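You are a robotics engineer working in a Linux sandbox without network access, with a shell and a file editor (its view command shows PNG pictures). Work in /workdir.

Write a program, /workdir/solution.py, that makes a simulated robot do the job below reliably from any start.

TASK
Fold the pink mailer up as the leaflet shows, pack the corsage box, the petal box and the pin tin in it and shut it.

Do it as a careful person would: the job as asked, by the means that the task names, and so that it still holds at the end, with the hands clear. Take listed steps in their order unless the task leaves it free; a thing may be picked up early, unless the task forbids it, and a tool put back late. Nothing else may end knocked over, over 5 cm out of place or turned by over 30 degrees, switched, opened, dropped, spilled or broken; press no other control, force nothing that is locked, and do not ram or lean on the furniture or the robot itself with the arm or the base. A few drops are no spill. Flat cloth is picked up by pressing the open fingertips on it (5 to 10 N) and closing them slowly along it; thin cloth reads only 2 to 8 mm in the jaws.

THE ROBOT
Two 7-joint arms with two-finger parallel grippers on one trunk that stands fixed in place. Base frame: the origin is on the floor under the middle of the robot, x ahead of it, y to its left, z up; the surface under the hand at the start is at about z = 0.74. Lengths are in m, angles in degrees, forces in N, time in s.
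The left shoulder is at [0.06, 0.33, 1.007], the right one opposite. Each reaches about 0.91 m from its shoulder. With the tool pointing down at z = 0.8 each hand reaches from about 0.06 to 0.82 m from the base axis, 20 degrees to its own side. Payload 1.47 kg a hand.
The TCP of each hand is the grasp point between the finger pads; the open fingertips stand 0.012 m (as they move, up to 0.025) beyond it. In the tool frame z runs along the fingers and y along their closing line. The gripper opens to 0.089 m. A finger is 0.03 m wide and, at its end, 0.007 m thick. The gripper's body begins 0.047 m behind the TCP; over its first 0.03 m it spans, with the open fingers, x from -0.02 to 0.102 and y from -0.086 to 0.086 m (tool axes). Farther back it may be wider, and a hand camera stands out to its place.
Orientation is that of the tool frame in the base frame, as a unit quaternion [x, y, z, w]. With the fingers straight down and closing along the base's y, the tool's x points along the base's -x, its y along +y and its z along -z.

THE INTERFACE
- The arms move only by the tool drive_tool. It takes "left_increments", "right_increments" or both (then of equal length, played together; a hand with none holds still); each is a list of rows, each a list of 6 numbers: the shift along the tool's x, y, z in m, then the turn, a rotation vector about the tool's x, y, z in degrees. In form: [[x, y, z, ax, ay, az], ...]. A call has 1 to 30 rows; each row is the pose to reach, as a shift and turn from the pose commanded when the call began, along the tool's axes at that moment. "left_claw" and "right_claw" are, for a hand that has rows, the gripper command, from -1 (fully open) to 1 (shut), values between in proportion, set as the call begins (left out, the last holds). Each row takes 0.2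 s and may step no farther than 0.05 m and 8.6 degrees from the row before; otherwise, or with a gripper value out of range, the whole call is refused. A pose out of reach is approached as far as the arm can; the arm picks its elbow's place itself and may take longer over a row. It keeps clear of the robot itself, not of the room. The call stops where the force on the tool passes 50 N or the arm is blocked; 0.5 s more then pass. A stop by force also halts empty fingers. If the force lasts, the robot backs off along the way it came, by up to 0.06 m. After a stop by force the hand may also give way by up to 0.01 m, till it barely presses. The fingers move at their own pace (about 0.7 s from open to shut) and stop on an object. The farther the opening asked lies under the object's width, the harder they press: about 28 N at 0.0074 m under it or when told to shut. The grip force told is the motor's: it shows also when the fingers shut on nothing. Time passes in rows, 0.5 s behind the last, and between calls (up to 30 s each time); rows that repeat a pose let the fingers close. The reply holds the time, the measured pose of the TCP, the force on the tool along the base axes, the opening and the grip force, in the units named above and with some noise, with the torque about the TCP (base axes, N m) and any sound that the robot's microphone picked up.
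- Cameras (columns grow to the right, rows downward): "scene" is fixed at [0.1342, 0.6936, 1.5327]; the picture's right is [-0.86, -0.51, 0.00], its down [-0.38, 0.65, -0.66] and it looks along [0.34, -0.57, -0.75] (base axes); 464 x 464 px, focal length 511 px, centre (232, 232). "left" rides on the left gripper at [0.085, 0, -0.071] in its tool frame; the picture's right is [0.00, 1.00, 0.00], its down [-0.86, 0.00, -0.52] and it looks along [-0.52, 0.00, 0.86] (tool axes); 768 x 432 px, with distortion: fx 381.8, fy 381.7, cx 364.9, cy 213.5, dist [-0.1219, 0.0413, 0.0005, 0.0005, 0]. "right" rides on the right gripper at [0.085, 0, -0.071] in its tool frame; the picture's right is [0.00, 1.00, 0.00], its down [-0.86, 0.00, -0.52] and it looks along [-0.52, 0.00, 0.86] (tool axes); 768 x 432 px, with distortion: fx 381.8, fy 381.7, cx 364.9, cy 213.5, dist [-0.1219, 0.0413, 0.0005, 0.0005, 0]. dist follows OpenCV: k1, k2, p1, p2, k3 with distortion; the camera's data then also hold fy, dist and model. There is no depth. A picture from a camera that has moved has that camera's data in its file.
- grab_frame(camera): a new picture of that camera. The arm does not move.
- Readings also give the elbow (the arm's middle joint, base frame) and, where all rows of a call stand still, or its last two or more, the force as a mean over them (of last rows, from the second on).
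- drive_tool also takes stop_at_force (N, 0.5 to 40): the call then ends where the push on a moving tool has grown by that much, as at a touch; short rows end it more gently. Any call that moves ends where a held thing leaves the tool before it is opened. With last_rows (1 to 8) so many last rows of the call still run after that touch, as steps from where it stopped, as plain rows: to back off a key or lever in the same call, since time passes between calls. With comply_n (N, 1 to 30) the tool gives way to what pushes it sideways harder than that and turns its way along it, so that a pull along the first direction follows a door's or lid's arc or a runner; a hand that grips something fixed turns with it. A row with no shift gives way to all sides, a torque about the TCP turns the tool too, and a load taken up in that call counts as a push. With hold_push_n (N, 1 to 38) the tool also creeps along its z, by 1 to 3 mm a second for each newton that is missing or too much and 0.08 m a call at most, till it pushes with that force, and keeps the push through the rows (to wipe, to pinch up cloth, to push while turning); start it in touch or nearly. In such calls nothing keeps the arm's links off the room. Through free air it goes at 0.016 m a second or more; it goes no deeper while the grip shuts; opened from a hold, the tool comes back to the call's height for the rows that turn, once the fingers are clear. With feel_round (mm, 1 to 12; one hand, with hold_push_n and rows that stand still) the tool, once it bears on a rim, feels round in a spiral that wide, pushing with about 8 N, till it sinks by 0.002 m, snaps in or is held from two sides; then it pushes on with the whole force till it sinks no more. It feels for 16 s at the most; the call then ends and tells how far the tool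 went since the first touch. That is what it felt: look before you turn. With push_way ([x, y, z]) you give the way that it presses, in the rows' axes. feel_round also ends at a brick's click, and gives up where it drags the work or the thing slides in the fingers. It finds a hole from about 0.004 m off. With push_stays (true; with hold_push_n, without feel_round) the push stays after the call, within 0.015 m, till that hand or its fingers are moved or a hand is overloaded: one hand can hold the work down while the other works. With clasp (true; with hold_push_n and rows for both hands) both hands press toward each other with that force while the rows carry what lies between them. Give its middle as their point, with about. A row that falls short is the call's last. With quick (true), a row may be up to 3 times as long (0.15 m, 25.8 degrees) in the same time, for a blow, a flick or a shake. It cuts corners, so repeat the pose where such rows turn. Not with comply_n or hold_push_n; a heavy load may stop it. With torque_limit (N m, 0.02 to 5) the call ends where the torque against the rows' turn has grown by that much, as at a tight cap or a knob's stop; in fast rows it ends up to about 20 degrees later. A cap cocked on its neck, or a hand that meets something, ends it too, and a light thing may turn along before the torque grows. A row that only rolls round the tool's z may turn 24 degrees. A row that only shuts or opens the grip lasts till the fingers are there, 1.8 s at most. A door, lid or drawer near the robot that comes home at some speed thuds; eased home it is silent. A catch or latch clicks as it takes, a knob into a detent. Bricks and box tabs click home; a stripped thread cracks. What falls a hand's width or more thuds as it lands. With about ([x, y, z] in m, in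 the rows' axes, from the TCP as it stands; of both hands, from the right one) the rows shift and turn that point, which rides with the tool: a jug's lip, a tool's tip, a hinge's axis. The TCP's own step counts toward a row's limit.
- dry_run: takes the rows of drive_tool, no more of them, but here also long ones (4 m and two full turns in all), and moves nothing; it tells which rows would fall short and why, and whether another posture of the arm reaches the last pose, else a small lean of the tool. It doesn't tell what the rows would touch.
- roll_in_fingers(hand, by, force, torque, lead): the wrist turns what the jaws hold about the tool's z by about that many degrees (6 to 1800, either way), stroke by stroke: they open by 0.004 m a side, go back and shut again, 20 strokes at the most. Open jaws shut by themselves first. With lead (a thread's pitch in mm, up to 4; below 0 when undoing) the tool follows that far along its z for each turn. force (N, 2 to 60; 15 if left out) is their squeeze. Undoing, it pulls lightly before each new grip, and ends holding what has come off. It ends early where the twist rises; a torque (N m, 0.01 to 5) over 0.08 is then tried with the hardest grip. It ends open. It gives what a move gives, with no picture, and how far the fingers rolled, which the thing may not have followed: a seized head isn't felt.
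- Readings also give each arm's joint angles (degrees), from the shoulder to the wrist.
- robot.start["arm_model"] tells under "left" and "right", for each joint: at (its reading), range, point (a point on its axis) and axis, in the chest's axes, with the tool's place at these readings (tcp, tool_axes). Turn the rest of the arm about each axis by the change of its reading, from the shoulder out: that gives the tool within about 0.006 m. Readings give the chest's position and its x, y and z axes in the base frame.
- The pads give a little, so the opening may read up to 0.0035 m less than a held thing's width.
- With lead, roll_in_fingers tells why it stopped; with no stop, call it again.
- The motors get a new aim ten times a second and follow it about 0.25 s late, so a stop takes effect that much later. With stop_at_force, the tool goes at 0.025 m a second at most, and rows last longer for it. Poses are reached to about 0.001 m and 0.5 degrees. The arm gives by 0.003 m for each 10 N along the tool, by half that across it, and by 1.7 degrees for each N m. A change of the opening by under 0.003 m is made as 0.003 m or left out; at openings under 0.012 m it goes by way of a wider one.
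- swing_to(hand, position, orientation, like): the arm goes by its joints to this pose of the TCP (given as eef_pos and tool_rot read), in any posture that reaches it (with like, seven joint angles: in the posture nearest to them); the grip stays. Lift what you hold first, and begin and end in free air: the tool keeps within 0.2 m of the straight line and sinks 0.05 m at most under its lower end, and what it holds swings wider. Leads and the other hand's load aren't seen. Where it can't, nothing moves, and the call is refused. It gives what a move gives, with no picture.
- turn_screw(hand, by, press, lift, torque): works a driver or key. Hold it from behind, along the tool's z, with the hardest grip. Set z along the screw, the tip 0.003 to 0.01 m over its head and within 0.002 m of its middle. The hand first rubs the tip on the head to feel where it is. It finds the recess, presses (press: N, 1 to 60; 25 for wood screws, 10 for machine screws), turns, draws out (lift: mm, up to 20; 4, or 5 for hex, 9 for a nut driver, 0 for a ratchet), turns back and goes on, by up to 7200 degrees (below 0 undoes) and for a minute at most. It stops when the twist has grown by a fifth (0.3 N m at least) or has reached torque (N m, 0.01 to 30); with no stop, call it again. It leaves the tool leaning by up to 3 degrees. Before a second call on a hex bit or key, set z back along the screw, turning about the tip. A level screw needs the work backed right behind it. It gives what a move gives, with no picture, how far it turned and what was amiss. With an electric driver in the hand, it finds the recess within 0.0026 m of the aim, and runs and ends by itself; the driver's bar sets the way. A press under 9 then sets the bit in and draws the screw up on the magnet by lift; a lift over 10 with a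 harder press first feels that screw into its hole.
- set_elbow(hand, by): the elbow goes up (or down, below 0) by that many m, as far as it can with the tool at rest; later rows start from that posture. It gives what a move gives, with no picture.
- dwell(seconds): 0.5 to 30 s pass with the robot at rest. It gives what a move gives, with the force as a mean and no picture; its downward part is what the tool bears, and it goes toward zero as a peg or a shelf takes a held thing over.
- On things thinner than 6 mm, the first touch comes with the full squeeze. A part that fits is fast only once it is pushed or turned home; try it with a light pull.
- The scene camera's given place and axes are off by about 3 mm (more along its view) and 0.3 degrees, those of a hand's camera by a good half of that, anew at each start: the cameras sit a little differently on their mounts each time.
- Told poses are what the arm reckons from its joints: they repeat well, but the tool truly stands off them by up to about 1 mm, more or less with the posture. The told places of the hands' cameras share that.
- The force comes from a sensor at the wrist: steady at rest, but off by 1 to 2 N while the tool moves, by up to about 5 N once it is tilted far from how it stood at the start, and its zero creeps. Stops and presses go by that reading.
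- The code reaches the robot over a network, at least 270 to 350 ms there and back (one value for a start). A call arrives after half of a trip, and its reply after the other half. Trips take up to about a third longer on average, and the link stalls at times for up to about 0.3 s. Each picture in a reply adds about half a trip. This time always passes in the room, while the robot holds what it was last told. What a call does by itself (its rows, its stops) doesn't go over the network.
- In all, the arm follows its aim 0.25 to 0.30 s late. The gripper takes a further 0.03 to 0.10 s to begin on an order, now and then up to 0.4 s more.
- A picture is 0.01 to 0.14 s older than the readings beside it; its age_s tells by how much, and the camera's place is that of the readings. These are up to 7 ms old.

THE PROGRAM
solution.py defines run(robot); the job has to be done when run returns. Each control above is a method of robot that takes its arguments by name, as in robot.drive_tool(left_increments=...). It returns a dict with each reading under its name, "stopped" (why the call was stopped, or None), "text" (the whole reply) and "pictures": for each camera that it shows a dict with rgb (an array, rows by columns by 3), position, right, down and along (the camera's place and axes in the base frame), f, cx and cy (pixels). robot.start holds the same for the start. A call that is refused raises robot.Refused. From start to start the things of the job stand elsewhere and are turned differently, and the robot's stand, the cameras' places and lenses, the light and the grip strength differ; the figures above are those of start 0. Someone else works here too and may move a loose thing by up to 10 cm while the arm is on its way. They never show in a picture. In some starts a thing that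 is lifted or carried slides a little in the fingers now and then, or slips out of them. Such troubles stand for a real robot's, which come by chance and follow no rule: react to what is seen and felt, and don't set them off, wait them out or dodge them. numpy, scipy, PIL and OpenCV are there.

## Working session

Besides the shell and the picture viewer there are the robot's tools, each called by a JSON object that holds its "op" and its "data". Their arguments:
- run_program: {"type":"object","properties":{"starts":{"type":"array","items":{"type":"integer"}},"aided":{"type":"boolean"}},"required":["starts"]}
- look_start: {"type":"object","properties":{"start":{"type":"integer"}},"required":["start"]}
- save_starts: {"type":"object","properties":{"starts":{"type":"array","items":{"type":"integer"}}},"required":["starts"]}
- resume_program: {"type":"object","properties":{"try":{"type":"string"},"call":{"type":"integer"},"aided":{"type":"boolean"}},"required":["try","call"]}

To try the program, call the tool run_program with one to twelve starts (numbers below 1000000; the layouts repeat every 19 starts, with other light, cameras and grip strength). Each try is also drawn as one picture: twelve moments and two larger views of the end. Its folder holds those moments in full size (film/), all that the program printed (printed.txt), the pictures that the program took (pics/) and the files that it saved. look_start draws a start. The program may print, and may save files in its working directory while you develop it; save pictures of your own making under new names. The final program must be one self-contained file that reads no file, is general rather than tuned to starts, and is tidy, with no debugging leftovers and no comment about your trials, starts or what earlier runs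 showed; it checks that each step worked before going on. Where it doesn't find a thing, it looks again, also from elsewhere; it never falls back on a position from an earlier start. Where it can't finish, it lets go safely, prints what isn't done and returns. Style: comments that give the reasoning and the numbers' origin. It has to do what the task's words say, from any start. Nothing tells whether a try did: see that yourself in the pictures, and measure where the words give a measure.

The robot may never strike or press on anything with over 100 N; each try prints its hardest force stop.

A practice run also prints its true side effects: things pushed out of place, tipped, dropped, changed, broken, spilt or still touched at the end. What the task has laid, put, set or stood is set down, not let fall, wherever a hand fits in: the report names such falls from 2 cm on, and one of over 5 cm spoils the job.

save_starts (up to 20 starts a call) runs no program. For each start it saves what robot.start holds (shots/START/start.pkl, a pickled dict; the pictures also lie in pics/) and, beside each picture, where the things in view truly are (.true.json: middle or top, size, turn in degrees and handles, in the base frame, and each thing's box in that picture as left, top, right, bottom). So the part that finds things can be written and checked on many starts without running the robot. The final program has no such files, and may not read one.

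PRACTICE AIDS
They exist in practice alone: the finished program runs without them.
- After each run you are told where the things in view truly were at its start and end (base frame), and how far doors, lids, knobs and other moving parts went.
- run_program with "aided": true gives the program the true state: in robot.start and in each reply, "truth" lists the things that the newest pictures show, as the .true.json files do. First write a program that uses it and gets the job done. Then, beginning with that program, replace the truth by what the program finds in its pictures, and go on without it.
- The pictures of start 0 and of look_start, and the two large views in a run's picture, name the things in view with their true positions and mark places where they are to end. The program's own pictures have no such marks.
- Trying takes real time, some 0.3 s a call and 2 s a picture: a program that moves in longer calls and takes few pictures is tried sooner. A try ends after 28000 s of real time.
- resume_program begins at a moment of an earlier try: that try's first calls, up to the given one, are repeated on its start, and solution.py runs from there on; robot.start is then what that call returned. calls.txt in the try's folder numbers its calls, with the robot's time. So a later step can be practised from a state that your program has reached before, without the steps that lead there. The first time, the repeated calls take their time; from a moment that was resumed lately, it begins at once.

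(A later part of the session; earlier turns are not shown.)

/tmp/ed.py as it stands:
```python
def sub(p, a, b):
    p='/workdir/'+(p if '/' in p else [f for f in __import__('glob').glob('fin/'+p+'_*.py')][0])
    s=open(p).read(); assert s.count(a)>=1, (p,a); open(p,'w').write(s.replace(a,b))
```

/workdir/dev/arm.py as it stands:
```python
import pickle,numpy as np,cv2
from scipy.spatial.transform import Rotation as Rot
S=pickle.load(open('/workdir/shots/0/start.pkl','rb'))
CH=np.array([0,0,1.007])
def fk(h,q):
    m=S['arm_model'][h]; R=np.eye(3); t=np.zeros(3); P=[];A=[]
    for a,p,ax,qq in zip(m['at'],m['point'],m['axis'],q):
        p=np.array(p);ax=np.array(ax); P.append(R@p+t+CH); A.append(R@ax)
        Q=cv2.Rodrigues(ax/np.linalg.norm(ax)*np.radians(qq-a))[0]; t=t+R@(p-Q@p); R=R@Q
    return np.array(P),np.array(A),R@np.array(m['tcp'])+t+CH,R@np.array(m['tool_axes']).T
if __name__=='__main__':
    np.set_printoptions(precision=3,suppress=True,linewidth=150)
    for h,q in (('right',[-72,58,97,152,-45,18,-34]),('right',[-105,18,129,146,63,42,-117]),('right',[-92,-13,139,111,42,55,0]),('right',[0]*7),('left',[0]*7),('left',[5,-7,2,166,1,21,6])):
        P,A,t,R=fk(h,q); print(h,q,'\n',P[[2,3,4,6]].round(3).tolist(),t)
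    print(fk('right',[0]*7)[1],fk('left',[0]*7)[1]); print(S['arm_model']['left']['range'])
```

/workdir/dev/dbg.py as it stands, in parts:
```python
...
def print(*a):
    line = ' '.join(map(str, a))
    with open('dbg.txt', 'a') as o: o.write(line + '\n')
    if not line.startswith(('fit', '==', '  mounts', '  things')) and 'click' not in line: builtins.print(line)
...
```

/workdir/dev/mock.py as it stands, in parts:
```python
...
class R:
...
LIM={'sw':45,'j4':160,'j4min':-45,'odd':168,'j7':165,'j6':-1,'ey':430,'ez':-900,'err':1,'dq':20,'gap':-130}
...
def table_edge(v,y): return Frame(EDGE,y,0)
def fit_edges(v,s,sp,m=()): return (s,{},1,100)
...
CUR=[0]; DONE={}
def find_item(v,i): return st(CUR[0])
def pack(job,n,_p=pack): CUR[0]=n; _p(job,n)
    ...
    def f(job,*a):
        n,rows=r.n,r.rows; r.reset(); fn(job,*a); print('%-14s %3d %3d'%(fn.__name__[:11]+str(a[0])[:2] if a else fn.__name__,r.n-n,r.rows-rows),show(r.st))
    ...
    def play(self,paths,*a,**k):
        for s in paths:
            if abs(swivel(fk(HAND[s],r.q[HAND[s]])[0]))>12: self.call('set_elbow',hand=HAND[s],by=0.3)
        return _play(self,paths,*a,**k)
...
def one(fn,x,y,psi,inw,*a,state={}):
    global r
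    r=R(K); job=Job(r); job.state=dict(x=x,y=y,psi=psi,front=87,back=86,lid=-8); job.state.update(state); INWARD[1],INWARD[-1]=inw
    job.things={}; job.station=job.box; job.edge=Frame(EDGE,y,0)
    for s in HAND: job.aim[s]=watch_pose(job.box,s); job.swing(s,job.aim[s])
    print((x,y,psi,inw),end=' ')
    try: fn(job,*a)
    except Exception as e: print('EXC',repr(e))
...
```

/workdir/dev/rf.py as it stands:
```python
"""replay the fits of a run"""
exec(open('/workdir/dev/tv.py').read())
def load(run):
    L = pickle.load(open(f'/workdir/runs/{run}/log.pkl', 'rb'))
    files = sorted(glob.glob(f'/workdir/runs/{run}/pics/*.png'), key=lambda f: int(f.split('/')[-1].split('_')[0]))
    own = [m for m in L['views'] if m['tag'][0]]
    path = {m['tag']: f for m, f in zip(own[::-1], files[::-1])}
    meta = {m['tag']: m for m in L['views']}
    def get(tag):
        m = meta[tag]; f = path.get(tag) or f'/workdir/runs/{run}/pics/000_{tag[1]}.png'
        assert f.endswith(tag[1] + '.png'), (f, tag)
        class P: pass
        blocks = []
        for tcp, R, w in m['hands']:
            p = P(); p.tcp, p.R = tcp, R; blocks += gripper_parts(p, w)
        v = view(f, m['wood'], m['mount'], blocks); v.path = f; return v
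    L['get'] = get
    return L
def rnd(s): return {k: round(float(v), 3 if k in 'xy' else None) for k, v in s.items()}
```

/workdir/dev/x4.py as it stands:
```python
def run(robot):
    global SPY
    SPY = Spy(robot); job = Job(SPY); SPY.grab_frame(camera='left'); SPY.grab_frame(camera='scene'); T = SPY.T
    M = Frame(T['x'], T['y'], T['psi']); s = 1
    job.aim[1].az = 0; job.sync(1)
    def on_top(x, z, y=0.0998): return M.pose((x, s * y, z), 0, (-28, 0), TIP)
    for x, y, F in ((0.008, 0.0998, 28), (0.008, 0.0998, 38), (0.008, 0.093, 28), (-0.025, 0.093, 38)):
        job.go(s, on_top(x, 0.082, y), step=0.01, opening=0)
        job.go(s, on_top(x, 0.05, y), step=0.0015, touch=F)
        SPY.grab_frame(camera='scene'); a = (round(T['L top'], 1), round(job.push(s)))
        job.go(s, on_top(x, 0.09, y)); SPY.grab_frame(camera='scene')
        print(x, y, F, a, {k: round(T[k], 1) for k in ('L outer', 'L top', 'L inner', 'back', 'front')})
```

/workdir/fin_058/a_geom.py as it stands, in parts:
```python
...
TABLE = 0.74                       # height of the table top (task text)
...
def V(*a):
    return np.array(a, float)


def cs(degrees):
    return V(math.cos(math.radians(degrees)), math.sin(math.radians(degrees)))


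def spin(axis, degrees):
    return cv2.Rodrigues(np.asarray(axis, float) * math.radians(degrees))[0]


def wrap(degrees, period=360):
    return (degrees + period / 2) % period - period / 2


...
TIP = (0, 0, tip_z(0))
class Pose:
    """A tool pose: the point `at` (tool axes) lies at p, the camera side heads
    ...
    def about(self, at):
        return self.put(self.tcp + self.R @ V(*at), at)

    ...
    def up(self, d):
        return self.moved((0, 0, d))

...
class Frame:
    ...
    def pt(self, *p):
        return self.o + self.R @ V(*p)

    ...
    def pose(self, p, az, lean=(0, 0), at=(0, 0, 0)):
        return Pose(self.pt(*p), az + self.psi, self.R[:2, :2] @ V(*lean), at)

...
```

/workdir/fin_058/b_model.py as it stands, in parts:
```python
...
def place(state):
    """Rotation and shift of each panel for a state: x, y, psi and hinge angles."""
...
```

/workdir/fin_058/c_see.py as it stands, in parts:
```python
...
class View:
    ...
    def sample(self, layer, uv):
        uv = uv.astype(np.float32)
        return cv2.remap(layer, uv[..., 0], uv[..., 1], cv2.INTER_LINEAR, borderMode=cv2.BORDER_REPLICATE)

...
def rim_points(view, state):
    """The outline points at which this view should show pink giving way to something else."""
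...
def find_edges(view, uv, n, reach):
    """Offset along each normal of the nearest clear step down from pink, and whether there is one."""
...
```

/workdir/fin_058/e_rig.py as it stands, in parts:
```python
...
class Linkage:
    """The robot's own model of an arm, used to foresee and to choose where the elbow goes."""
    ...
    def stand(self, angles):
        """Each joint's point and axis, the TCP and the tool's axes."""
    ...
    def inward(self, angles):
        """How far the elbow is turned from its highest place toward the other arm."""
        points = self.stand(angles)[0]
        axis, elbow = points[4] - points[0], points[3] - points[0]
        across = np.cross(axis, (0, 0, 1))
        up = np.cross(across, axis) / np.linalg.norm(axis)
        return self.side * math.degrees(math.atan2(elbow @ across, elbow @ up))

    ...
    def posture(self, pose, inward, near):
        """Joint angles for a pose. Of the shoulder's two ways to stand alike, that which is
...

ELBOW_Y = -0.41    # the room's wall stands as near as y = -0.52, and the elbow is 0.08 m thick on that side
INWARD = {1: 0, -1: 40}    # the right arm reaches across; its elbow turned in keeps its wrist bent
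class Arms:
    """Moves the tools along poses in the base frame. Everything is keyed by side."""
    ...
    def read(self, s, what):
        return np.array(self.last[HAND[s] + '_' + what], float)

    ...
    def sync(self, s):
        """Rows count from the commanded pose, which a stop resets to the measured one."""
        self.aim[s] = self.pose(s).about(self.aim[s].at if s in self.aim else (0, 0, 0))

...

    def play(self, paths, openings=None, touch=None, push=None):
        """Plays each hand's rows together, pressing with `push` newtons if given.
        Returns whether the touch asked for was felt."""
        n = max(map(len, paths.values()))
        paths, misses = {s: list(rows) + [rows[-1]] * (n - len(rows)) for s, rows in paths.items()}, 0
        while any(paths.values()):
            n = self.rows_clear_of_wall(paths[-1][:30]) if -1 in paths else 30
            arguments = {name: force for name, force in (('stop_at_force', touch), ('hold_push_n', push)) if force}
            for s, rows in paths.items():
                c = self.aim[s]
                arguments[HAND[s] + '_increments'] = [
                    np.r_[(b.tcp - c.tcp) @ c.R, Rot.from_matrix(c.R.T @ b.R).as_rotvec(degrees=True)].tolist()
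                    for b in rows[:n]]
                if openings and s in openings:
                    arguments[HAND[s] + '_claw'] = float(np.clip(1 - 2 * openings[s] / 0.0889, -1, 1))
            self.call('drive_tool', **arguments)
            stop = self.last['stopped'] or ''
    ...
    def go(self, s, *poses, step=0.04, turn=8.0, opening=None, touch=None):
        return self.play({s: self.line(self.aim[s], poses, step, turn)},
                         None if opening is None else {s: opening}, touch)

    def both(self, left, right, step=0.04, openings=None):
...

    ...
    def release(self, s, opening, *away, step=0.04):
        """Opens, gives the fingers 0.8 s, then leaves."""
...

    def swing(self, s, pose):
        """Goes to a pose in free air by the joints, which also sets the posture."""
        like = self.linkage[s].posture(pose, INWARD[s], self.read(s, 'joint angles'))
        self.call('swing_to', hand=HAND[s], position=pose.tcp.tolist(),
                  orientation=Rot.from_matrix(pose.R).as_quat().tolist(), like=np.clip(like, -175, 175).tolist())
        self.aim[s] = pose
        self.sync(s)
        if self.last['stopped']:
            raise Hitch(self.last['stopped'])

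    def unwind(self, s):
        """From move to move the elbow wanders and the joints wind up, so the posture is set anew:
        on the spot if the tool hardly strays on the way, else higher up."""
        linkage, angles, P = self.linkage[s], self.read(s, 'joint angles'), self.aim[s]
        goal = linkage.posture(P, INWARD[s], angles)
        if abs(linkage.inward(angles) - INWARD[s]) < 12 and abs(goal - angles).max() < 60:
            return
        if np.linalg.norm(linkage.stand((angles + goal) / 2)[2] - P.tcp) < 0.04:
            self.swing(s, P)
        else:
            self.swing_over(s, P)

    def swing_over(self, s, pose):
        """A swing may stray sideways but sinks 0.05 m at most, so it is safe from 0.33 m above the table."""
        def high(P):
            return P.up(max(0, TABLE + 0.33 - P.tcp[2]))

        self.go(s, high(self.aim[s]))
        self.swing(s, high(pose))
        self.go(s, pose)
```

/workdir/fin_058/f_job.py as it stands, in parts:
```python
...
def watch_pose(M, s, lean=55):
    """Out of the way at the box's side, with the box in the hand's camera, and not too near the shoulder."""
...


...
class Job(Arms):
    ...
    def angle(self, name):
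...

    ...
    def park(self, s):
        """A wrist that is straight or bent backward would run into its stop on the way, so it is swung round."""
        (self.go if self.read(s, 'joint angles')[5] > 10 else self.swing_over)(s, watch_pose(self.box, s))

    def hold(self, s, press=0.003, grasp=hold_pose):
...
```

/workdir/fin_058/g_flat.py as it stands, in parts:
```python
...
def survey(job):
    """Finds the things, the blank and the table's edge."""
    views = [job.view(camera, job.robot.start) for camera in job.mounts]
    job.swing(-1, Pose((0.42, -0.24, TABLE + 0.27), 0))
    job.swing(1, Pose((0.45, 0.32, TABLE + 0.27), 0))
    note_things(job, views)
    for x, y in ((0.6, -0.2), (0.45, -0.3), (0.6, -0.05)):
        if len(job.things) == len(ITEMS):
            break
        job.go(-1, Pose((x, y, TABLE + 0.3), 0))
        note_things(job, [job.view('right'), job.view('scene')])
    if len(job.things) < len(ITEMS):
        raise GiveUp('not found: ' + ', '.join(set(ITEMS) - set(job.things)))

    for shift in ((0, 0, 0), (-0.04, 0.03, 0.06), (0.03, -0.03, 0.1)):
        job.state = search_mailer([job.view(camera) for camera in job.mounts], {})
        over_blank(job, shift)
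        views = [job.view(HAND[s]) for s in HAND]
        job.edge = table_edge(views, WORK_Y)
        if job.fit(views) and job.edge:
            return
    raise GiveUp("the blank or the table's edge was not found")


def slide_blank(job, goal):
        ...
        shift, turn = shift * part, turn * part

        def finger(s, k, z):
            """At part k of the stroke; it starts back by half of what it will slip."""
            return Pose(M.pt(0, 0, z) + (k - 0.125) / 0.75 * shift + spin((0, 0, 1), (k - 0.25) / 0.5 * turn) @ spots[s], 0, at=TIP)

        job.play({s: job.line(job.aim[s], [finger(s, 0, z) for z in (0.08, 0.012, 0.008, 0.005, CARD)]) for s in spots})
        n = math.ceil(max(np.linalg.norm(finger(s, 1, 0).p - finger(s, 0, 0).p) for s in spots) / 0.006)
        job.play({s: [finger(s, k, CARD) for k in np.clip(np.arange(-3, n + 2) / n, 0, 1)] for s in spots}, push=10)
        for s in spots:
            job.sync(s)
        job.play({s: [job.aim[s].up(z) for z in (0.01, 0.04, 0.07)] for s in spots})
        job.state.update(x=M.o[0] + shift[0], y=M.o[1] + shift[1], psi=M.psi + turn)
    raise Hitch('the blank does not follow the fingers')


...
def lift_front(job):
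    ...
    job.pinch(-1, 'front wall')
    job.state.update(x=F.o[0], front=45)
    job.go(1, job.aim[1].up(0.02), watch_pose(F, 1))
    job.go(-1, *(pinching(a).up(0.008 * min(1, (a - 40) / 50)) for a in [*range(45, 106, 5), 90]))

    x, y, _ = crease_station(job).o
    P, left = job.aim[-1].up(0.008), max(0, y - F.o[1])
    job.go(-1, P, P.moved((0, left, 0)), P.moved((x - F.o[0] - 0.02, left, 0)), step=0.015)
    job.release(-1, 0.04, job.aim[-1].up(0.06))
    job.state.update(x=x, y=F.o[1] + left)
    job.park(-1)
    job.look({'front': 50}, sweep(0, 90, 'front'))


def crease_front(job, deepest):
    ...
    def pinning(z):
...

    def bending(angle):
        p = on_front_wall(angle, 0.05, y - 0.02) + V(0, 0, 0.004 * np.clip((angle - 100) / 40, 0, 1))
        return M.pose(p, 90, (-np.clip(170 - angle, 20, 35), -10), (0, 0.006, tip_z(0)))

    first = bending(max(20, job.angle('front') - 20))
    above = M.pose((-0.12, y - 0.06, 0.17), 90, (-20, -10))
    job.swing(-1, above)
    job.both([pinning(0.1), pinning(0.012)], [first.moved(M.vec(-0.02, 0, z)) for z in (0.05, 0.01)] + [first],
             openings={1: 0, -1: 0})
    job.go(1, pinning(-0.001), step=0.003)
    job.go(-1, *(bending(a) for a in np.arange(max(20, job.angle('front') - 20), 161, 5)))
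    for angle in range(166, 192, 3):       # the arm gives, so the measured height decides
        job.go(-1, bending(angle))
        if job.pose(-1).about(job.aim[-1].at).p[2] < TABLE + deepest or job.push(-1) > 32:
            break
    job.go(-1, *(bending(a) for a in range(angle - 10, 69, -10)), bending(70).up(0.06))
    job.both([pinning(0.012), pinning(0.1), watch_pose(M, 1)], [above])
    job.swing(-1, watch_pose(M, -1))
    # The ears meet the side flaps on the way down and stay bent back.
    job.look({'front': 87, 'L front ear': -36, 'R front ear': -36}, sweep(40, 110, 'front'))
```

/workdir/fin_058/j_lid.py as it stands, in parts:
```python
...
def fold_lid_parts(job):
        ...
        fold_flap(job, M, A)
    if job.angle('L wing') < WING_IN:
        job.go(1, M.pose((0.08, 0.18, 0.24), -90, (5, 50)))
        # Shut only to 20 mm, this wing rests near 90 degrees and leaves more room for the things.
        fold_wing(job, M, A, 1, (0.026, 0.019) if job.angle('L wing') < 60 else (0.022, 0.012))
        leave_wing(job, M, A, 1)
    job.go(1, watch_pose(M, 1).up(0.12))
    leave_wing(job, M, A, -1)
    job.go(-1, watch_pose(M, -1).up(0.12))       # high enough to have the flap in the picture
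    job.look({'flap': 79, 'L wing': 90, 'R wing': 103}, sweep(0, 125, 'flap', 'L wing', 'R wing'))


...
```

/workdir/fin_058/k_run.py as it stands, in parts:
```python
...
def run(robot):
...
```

```bash
cd /workdir; cat > /tmp/e1.py <<'EOF'
exec(open('/tmp/ed.py').read())
sub('e', """    def play(self, paths, openings=None, touch=None, push=None):
        \"\"\"Plays each hand's rows together, pressing with `push` newtons if given.
        Returns whether the touch asked for was felt.\"\"\"
""", """    def play(self, paths, openings=None, touch=None, **options):
        \"\"\"Plays each hand's rows together. Returns whether the touch asked for was felt.\"\"\"
""")
sub('e', """            arguments = {name: force for name, force in (('stop_at_force', touch), ('hold_push_n', push)) if force}
""", """            arguments = {'stop_at_force': touch} if touch else dict(options)
""")
sub('g', "for s in spots}, push=10)", "for s in spots}, hold_push_n=10)")
sub('g', """            \"\"\"At part k of the stroke; it starts back by half of what it will slip.\"\"\"
            return Pose(M.pt(0, 0, z) + (k - 0.125) / 0.75 * shift + spin((0, 0, 1), (k - 0.25) / 0.5 * turn) @ spots[s], 0, at=TIP)
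""", """            \"\"\"At part k of the stroke; it starts back by half of what it will slip.\"\"\"
            p = M.pt(0, 0, z) + (k - 0.125) / 0.75 * shift + spin((0, 0, 1), (k - 0.25) / 0.5 * turn) @ spots[s]
            return Pose(p.copy(), 0, (lean[s], 0), TIP).up(0.015 * cs(lean[s])[1])

        # Pushing away from the shoulder, the folded left arm would dig in, so its finger trails like a brush.
        lean = {1: 0, -1: 0}
        lean[1] = 12 * (finger(1, 1, 0).p[0] > finger(1, 0, 0).p[0] + 0.01)
""".replace('p.copy()','p'))
sub('g', """    job.go(1, pinning(-0.001), step=0.003)
    job.go(-1, *(bending(a) for a in np.arange(max(20, job.angle('front') - 20), 161, 5)))
""", """    job.go(1, pinning(0.004), step=0.003)
    # From about 130 degrees on, the ears lever the floor up; so the pin keeps its force, not its place.
    job.play({1: [job.aim[1]] * 6}, hold_push_n=16, push_stays=True)
    job.go(-1, *(bending(a) for a in np.r_[max(20, job.angle('front') - 20):130:5, 130:161:3]))
""")
sub('g', """    job.both([pinning(0.012), pinning(0.1), watch_pose(M, 1)], [above])
""", """    job.sync(1)
    job.both([pinning(0.012), pinning(0.1), watch_pose(M, 1)], [above])
""")
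# travel
sub('e', """    def unwind(self, s):
        \"\"\"From move to move the elbow wanders and the joints wind up, so the posture is set anew:
        on the spot if the tool hardly strays on the way, else higher up.\"\"\"
        linkage, angles, P = self.linkage[s], self.read(s, 'joint angles'), self.aim[s]
        goal = linkage.posture(P, INWARD[s], angles)
        if abs(linkage.inward(angles) - INWARD[s]) < 12 and abs(goal - angles).max() < 60:
            return
        if np.linalg.norm(linkage.stand((angles + goal) / 2)[2] - P.tcp) < 0.04:
            self.swing(s, P)
        else:
            self.swing_over(s, P)

    def swing_over(self, s, pose):
        \"\"\"A swing may stray sideways but sinks 0.05 m at most, so it is safe from 0.33 m above the table.\"\"\"
        def high(P):
            return P.up(max(0, TABLE + 0.33 - P.tcp[2]))

        self.go(s, high(self.aim[s]))
        self.swing(s, high(pose))
        self.go(s, pose)
""", """    def swings_straight(self, s, pose):
        \"\"\"Whether a swing to this pose keeps the fingertips within 0.035 m of the straight way.\"\"\"
        linkage, start = self.linkage[s], self.read(s, 'joint angles')
        end = linkage.posture(pose, INWARD[s], start)
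        way = np.linspace(self.aim[s].about(TIP).p, pose.about(TIP).p, 30)
        tips = (tcp + R @ TIP for _, _, tcp, R in map(linkage.stand, np.linspace(start, end, 7)))
        return all(np.linalg.norm(way - tip, axis=1).min() < 0.035 for tip in tips)

    def unwind(self, s):
        \"\"\"From move to move the elbow wanders and the joints wind up, so the posture is set anew.\"\"\"
        linkage, angles, P = self.linkage[s], self.read(s, 'joint angles'), self.aim[s]
        if abs(linkage.inward(angles) - INWARD[s]) > 12 or abs(linkage.posture(P, INWARD[s], angles) - angles).max() > 60:
            (self.swing if self.swings_straight(s, P) else self.swing_over)(s, P)

    def swing_over(self, s, pose):
        \"\"\"A swing may stray sideways but sinks 0.05 m at most, so it is safe from 0.33 m above the table.\"\"\"
        def high(P):
            return P.up(max(0, TABLE + 0.33 - P.tcp[2]))

        (self.swing if self.swings_straight(s, high(self.aim[s])) else self.go)(s, high(self.aim[s]))
        self.swing(s, high(pose))
        self.go(s, pose)

    def travel(self, s, pose):
        \"\"\"A move through free air. Along rows the elbow drifts outward as the hand rises, so a swing is better.
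        Nor do rows serve a wrist that is straight or bent backward: it would run into its stop.\"\"\"
        if self.swings_straight(s, pose):
            self.swing(s, pose)
        elif self.read(s, 'joint angles')[5] > 10:
            self.go(s, pose)
        else:
            self.swing_over(s, pose)
""")
sub('f', """        \"\"\"A wrist that is straight or bent backward would run into its stop on the way, so it is swung round.\"\"\"
        (self.go if self.read(s, 'joint angles')[5] > 10 else self.swing_over)(s, watch_pose(self.box, s))
""", """        self.travel(s, watch_pose(self.box, s))
""")
sub('g', """    job.state.update(x=x, y=F.o[1] + left)
    job.park(-1)
""", """    job.state.update(x=x, y=F.o[1] + left)
    job.go(-1, job.aim[-1].up(0.04))
    job.swing(-1, watch_pose(job.box, -1))
""")
sub('j', "    job.go(-1, watch_pose(M, -1).up(0.12))       # high", "    job.travel(-1, watch_pose(M, -1).up(0.12))       # high")
sub('e', "ELBOW_Y = -0.41    # the room's wall stands as near as y = -0.52, and the elbow is 0.08 m thick on that side", "ELBOW_Y = -0.375   # the room's wall stands as near as y = -0.52, and the arm is 0.12 m thick on that side")
sub('g', """    job.release(-1, 0.04, job.aim[-1].up(0.06))""", """    job.release(-1, 0.04, job.aim[-1].up(0.1))""")
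sub('g', """    job.go(-1, job.aim[-1].up(0.04))
    job.swing""", """    job.swing""")
EOF
python /tmp/e1.py; cat > /tmp/s6.py <<'EOF'
import sys; sys.argv=['m',sys.argv[1],'-lib']
exec(open('/workdir/dev/mock.py').read())
LIM['ey']=330; LIM['sw']=200
_s=Arms.swings_straight
def ss(self,s,pose):
    k=_s(self,s,pose); lk,a=self.linkage[s],self.read(s,'joint angles'); e=lk.posture(pose,INWARD[s],a)
    way=np.linspace(self.aim[s].about(TIP).p,pose.about(TIP).p,30); d=max(np.linalg.norm(way-t-R@TIP,axis=1).min() for _,_,t,R in map(lk.stand,np.linspace(a,e,7)))
    print('   ',sys._getframe(1).f_code.co_name,s,'%.0f'%(d*1e3),end=';'); return k
Arms.swings_straight=ss
_w=Arms.swing
def sw(self,s,pose):
    lk,a=self.linkage[s],self.read(s,'joint angles'); e=lk.posture(pose,INWARD[s],a); S=list(map(lk.stand,np.linspace(a,e,15)))
    ey=min(x[0][3][1] for x in S)
    if ey<-0.33: print('   SWING ey %.0f in %s'%(ey*1e3,sys._getframe(1).f_code.co_name),np.round(a),np.round(e),end=';')
    _w(self,s,pose)
Arms.swing=sw
r=R(K); run(r)
EOF
python /tmp/s6.py 3 | cut -c1-220
```

```text
   SWING ey -488 in survey [  58.  -43.  -33.  127.  -22.   91. -148.] [-53. -39.  53. 128.  30.  79. -14.];survey           3   6 
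calibrate       13 134 l.j4=171 l.j7=165
lift_front      11 104 r.odd=168 r.ey=399 r.dq=23
crease_fron0.   10  74 
    unwind -1 4;fold_back0.     27 130 l.j7=171 l.ez=891
    travel 1 24;fold_ears1      16  97 l.j4=168 l.j7=170 l.j6=-1
    unwind -1 1;    travel -1 19;fold_ears-1     19 108 r.j7=170
    travel -1 13;raise_side-1     7  50 
    unwind -1 5;    travel 1 6;raise_side1     14  71 
    travel 1 97;roll_side1      14 122 l.j4=165 l.j6=-22 l.err=43 l.dq=60
    unwind 1 11;    unwind -1 1;    travel -1 39;    unwind -1 11;roll_side-1     23 143 
    travel 1 19;Traceback (most recent call last):
  File "/tmp/s6.py", line 17, in <module>
    r=R(K); run(r)
            ~~~^^^
  File "<string>", line 1793, in run
  File "<string>", line 1776, in pack_things
  File "<string>", line 1000, in achieve
  File "<string>", line 87, in f
  File "<string>", line 84, in pack
  File "<string>", line 1506, in pack
TypeError: find_item() takes 2 positional arguments but 5 were given
```

```bash
cd /workdir; sed -i 's/^def find_item(v,i):/def find_item(v,i,*a):/' dev/mock.py; cat > /tmp/s7.py <<'EOF'
import pickle,glob
exec(''.join(open(f).read() for f in sorted(glob.glob('fin/*.py'))))
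for k in range(19):
    S=pickle.load(open(f'shots/{k}/start.pkl','rb')); lk=Linkage(S['arm_model']['right'],-1); a=V(*S['right_joint angles'])
    e=lk.posture(Pose((0.42,-0.24,TABLE+0.27),0),40,a); out=''
    for c in (1,-1):
        q=np.r_[wrap(e[:3]*(1,c,1)+V(90,0,90)*(1-c)),e[3:]]; W=list(map(lk.stand,np.linspace(a,q,21)))
        out+=' | %s ey %.0f zmin %.2f ymin %.2f'%(np.round(q[:3]).astype(int),1e3*min(x[0][3][1] for x in W),min(x[2][2] for x in W),min(x[2][1] for x in W))
    print(k,np.round(a).astype(int),'%.0f'%(1e3*S['right_elbow'][1]),out)
EOF
python /tmp/s7.py
```

```text
0 [ -52   41   85   96  -41   82 -142] -452  | [-53 -39  53] ey -452 zmin 0.98 ymin -0.24 | [ 127   39 -127] ey -452 zmin 0.73 ymin -0.31
1 [  89  -38  -63  122  -34   80 -141] -494  | [ 127   39 -127] ey -493 zmin 0.91 ymin -0.26 | [-53 -39  53] ey -494 zmin 1.01 ymin -0.28
2 [  81  -34  -49  116  -25   89 -142] -471  | [ 127   39 -127] ey -471 zmin 0.93 ymin -0.25 | [-53 -39  53] ey -471 zmin 1.01 ymin -0.25
3 [  58  -43  -33  127  -22   91 -148] -488  | [-53 -39  53] ey -488 zmin 1.01 ymin -0.29 | [ 127   39 -127] ey -488 zmin 0.90 ymin -0.29
4 [  28   -5    2  117    0   68 -150] -316  | [-53 -39  53] ey -321 zmin 1.00 ymin -0.24 | [ 127   39 -127] ey -316 zmin 0.86 ymin -0.25
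5 [  82  -26  -49  122  -20   77 -140] -433  | [ 127   39 -127] ey -433 zmin 0.91 ymin -0.25 | [-53 -39  53] ey -434 zmin 1.01 ymin -0.24
6 [  54  -10  -25  118   -4   71 -149] -344  | [-53 -39  53] ey -352 zmin 1.01 ymin -0.24 | [ 127   39 -127] ey -344 zmin 0.89 ymin -0.24
7 [  83  -21  -50  120  -17   74 -141] -410  | [ 127   39 -127] ey -410 zmin 0.91 ymin -0.24 | [-53 -39  53] ey -415 zmin 1.01 ymin -0.24
8 [  30    1    4  107    0   72 -146] -298  | [-53 -39  53] ey -315 zmin 1.01 ymin -0.24 | [ 127   39 -127] ey -298 zmin 0.88 ymin -0.24
9 [  82  -25  -50  123  -20   74 -140] -426  | [ 127   39 -127] ey -426 zmin 0.90 ymin -0.25 | [-53 -39  53] ey -428 zmin 1.01 ymin -0.24
10 [  55  -10  -25  116   -4   73 -149] -345  | [-53 -39  53] ey -353 zmin 1.01 ymin -0.24 | [ 127   39 -127] ey -345 zmin 0.90 ymin -0.24
11 [  74  -44  -41  123  -27   92 -139] -506  | [ 127   39 -127] ey -506 zmin 0.91 ymin -0.26 | [-53 -39  53] ey -506 zmin 1.01 ymin -0.26
12 [  72  -46  -40  127  -28   91 -139] -516  | [-53 -39  53] ey -516 zmin 1.01 ymin -0.27 | [ 127   39 -127] ey -516 zmin 0.90 ymin -0.27
13 [  83  -21  -52  124  -17   70 -141] -408  | [ 127   39 -127] ey -409 zmin 0.90 ymin -0.25 | [-53 -39  53] ey -414 zmin 1.00 ymin -0.24
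14 [  34   -7   -5  113    0   74 -150] -323  | [-53 -39  53] ey -329 zmin 1.01 ymin -0.24 | [ 127   39 -127] ey -323 zmin 0.88 ymin -0.24
15 [  42   -8  -13  119   -2   69 -150] -331  | [-53 -39  53] ey -338 zmin 1.00 ymin -0.24 | [ 127   39 -127] ey -331 zmin 0.88 ymin -0.25
16 [  74  -43  -43  128  -28   87 -139] -505  | [ 127   39 -127] ey -505 zmin 0.90 ymin -0.25 | [-53 -39  53] ey -505 zmin 1.01 ymin -0.26
17 [-70 -23  44 124  17  74 147] -241  | [-53 -39  53] ey -241 zmin 1.01 ymin -0.45 | [ 127   39 -127] ey -345 zmin 0.86 ymin -0.45
18 [  65  -31  -37  123  -18   83 -145] -446  | [-53 -39  53] ey -446 zmin 1.01 ymin -0.24 | [ 127   39 -127] ey -446 zmin 0.90 ymin -0.25
```

```bash
cd /workdir; cat > /tmp/e1.py <<'EOF'
exec(open('/tmp/ed.py').read())
sub('e', """    def swing(self, s, pose):
        \"\"\"Goes to a pose in free air by the joints, which also sets the posture.\"\"\"
        like = self.linkage[s].posture(pose, INWARD[s], self.read(s, 'joint angles'))
""", """    def swing(self, s, pose, centre=False):
        \"\"\"Goes to a pose in free air by the joints, which also sets the posture:
        the one nearest to the present, or else to the middle of the joints' ranges.\"\"\"
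        like = self.linkage[s].posture(pose, INWARD[s], 0 if centre else self.read(s, 'joint angles'))
""")
sub('g', "job.swing(-1, Pose((0.42, -0.24, TABLE + 0.27), 0))", "job.swing(-1, Pose((0.42, -0.24, TABLE + 0.27), 0), centre=True)")
sub('g', "job.swing(1, Pose((0.45, 0.32, TABLE + 0.27), 0))", "job.swing(1, Pose((0.45, 0.32, TABLE + 0.27), 0), centre=True)")
EOF
python /tmp/e1.py; sed -i 's/def sw(self,s,pose):/def sw(self,s,pose,**k):/; s/_w(self,s,pose)$/_w(self,s,pose,**k)/' /tmp/s6.py; python /tmp/s6.py 3 | tail -6 | cut -c1-220; python dev/mock.py 3 -v | grep -B1 -A1 "r.ey=399" | cut -c1-160
cat > /tmp/p6.py <<'EOF'
exec(open('/workdir/dev/rf.py').read())
L=load('058_start6'); V_=[m for m in L['views'] if 20<m['tag'][0]<34]; print([m['tag'] for m in V_])
views=[L['get'](m['tag']) for m in V_][-6:]
F=[f for f in L['fits'] if f['tags'][0][0]<30][-1]
ms=[np.zeros(6),np.zeros(6)]
for v in views: v.mount=ms['right' in v.path]
st,_,share,n=fit_edges(views,F['fit'][0],{'x':.01,'y':.01,'psi':3},ms); print(share,n,np.round(ms[0]*1e3,1)[:3],np.round(ms[1]*1e3,1)[:3], table_edge(views[:4],0.2) is not None)
ims=[]
for v in views:
    im=v.rgb.copy(); _,_,uv,nn=rim_points(v,st); o,f=find_edges(v,uv,nn,3)
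    for p,k in zip(uv,f&(abs(o)<2)): cv2.circle(im,tuple(np.round(p).astype(int).tolist()),2,(0,255,0) if k else (0,0,255),-1)
    ims.append(cv2.resize(im,None,fx=.62,fy=.62))
cv2.imwrite('/tmp/a.png',np.vstack([np.hstack(ims[:3]),np.hstack(ims[3:])])[...,::-1])
EOF
python /tmp/p6.py
```

```text
    travel 1 19;packco          12  77 r.j4=165 r.j7=169
    travel 1 0;packpe          12  84 r.ey=350 r.dq=20
    travel 1 0;packpi          12  94 r.ey=353
    travel 1 0;    unwind -1 38;    swing_over -1 10;    travel -1 12;fold_lid_parts  36 190 r.ey=349 r.dq=22
shut_lid        15 187 
The mailer is folded, packed and shut.
[(23, 'left'), (24, 'right'), (25, 'left'), (26, 'right'), (28, 'left'), (29, 'right'), (31, 'left'), (32, 'right')]
0.7987220447284346 750 [-1.5 -1.9 -1.2] [-1.5 -1.6 -0.4] True
```

View /tmp/a.png

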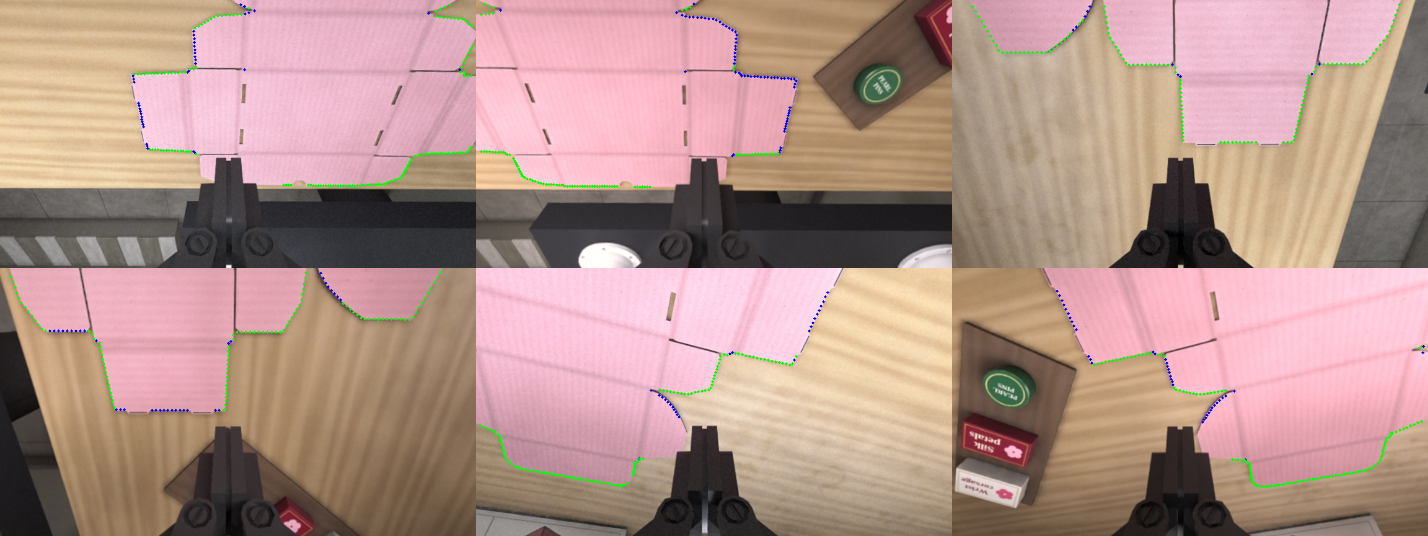

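```bash
cd /workdir; cat >> /tmp/p6.py <<'EOF'
for v in (views[0],views[1],views[3]):
    _,_,uv,nn=rim_points(v,st); o,f=find_edges(v,uv,nn,3); bad=~(f&(abs(o)<2)); print('notfound',(~f).sum(),'far',(f&bad).sum(),'of',len(f),'offsets',np.round(np.percentile(o[bad],[10,50,90]),1))
    k=np.arange(-6,7); i=np.flatnonzero(bad)[::12]
    for j in i[:4]: print(np.round(uv[j]),np.round(v.sample(v.pink,uv[j][None,None]+k[None,:,None]*nn[j]),1)[0], np.round(v.sample(v.light,uv[j][None,None]+k[None,:,None]*nn[j]),1)[0][3:10])
EOF
python /tmp/p6.py | tail -15
```

```text
0.7987220447284346 750 [-1.5 -1.9 -1.2] [-1.5 -1.6 -0.4] True
notfound 5 far 33 of 193 offsets [2.5 3.3 3.5]
[401.  20.] [1.  1.  1.  1.  1.  1.  1.  1.  1.  0.9 0.7 0.5 0.7] [ 0.2  0.2  0.2  0.2  0.1  0.  -0.3]
[312.  56.] [0.9 0.9 0.9 0.9 0.9 1.  0.9 0.9 0.8 0.6 0.3 0.1 0. ] [0.3 0.3 0.3 0.3 0.3 0.2 0.2]
[225. 175.] [0.8 0.8 0.8 0.8 0.8 0.8 0.8 0.8 0.7 0.5 0.3 0.1 0. ] [0.3 0.3 0.3 0.3 0.3 0.3 0.3]
[394.  10.] [1.  1.  1.  1.  0.9 0.9 0.9 0.8 0.6 0.3 0.1 0.  0. ] [ 0.3  0.3  0.3  0.2  0.1 -0.2 -0.4]
notfound 5 far 62 of 162 offsets [2.2 2.3 2.9]
[337. 115.] [1.  1.  1.  1.  1.  1.  1.  1.  1.  1.  1.  1.  0.9] [0.5 0.5 0.5 0.5 0.5 0.4 0.4]
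[420.  56.] [1.  1.  1.  1.  1.  1.  0.9 0.8 0.6 0.3 0.  0.  0. ] [0.5 0.5 0.5 0.5 0.4 0.2 0.1]
[357.  28.] [1.  1.  1.  1.  1.  1.  0.9 0.8 0.6 0.3 0.1 0.  0. ] [0.6 0.6 0.6 0.5 0.4 0.3 0.2]
[443. 123.] [1.  1.  1.  1.  1.  1.  0.9 0.8 0.6 0.3 0.1 0.  0. ] [0.5 0.5 0.5 0.5 0.4 0.3 0.2]
notfound 1 far 34 of 138 offsets [2.1 2.2 3. ]
[136. 101.] [0.9 0.9 0.9 0.9 0.9 0.8 0.8 0.7 0.5 0.2 0.  0.  0. ] [0.6 0.6 0.6 0.5 0.3 0.1 0. ]
[353. 229.] [1.  1.  1.  1.  1.  1.  0.9 0.8 0.5 0.2 0.  0.  0. ] [0.5 0.5 0.5 0.5 0.3 0.1 0. ]
[200. 228.] [1.  1.  1.  1.  1.  0.9 0.9 0.8 0.6 0.3 0.1 0.  0. ] [0.5 0.5 0.5 0.5 0.4 0.2 0.1]
```

```bash
cd /workdir && wc -l fin/*.py && grep -n "share\|agree" fin/*.py
```

```text
  106 fin/a_geom.py
   94 fin/b_model.py
  220 fin/c_see.py
  153 fin/d_find.py
  262 fin/e_rig.py
  170 fin/f_job.py
  194 fin/g_flat.py
  218 fin/h_walls.py
  135 fin/i_pack.py
  176 fin/j_lid.py
   74 fin/k_run.py
 1802 total
fin/c_see.py:167:def agreement(views, state):
fin/c_see.py:181:    error of each unknown, and the share and count of edge points that agree."""
fin/c_see.py:218:        agree = found & (abs(misfit(x)) < 2)
fin/c_see.py:220:    return state, errors, float(agree.mean()), int(agree.sum())
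fin/d_find.py:13:    that failed is seen as it is. Returns state, errors, share that agrees, count."""
fin/d_find.py:17:    fit = max((fit_edges(views, s, spread) for s in (state, rough)), key=lambda f: agreement(views, f[0]))
fin/d_find.py:20:        best = max(({**state, **change} for change in changes), key=lambda s: agreement(views, s))
fin/d_find.py:21:        if agreement(views, best) > agreement(views, state) + 2:      # two points may agree by chance
fin/d_find.py:24:        fit = max(fit, fit_edges(views, state, spread), key=lambda f: agreement(views, f[0]))
fin/f_job.py:58:        state, errors, share, count = find_mailer(views, guess, spread, sweeps)
fin/f_job.py:59:        if share < 0.55 or count < 50 or max(errors['x'], errors['y']) > 0.002:
fin/g_flat.py:98:    state, _, share, _ = fit_edges(views, job.state, {'x': 0.01, 'y': 0.01, 'psi': 3}, mounts)
fin/g_flat.py:100:    if share < 0.8 or not edge:
fin/g_flat.py:103:        raise Hitch('the pictures of the blank disagree')
```

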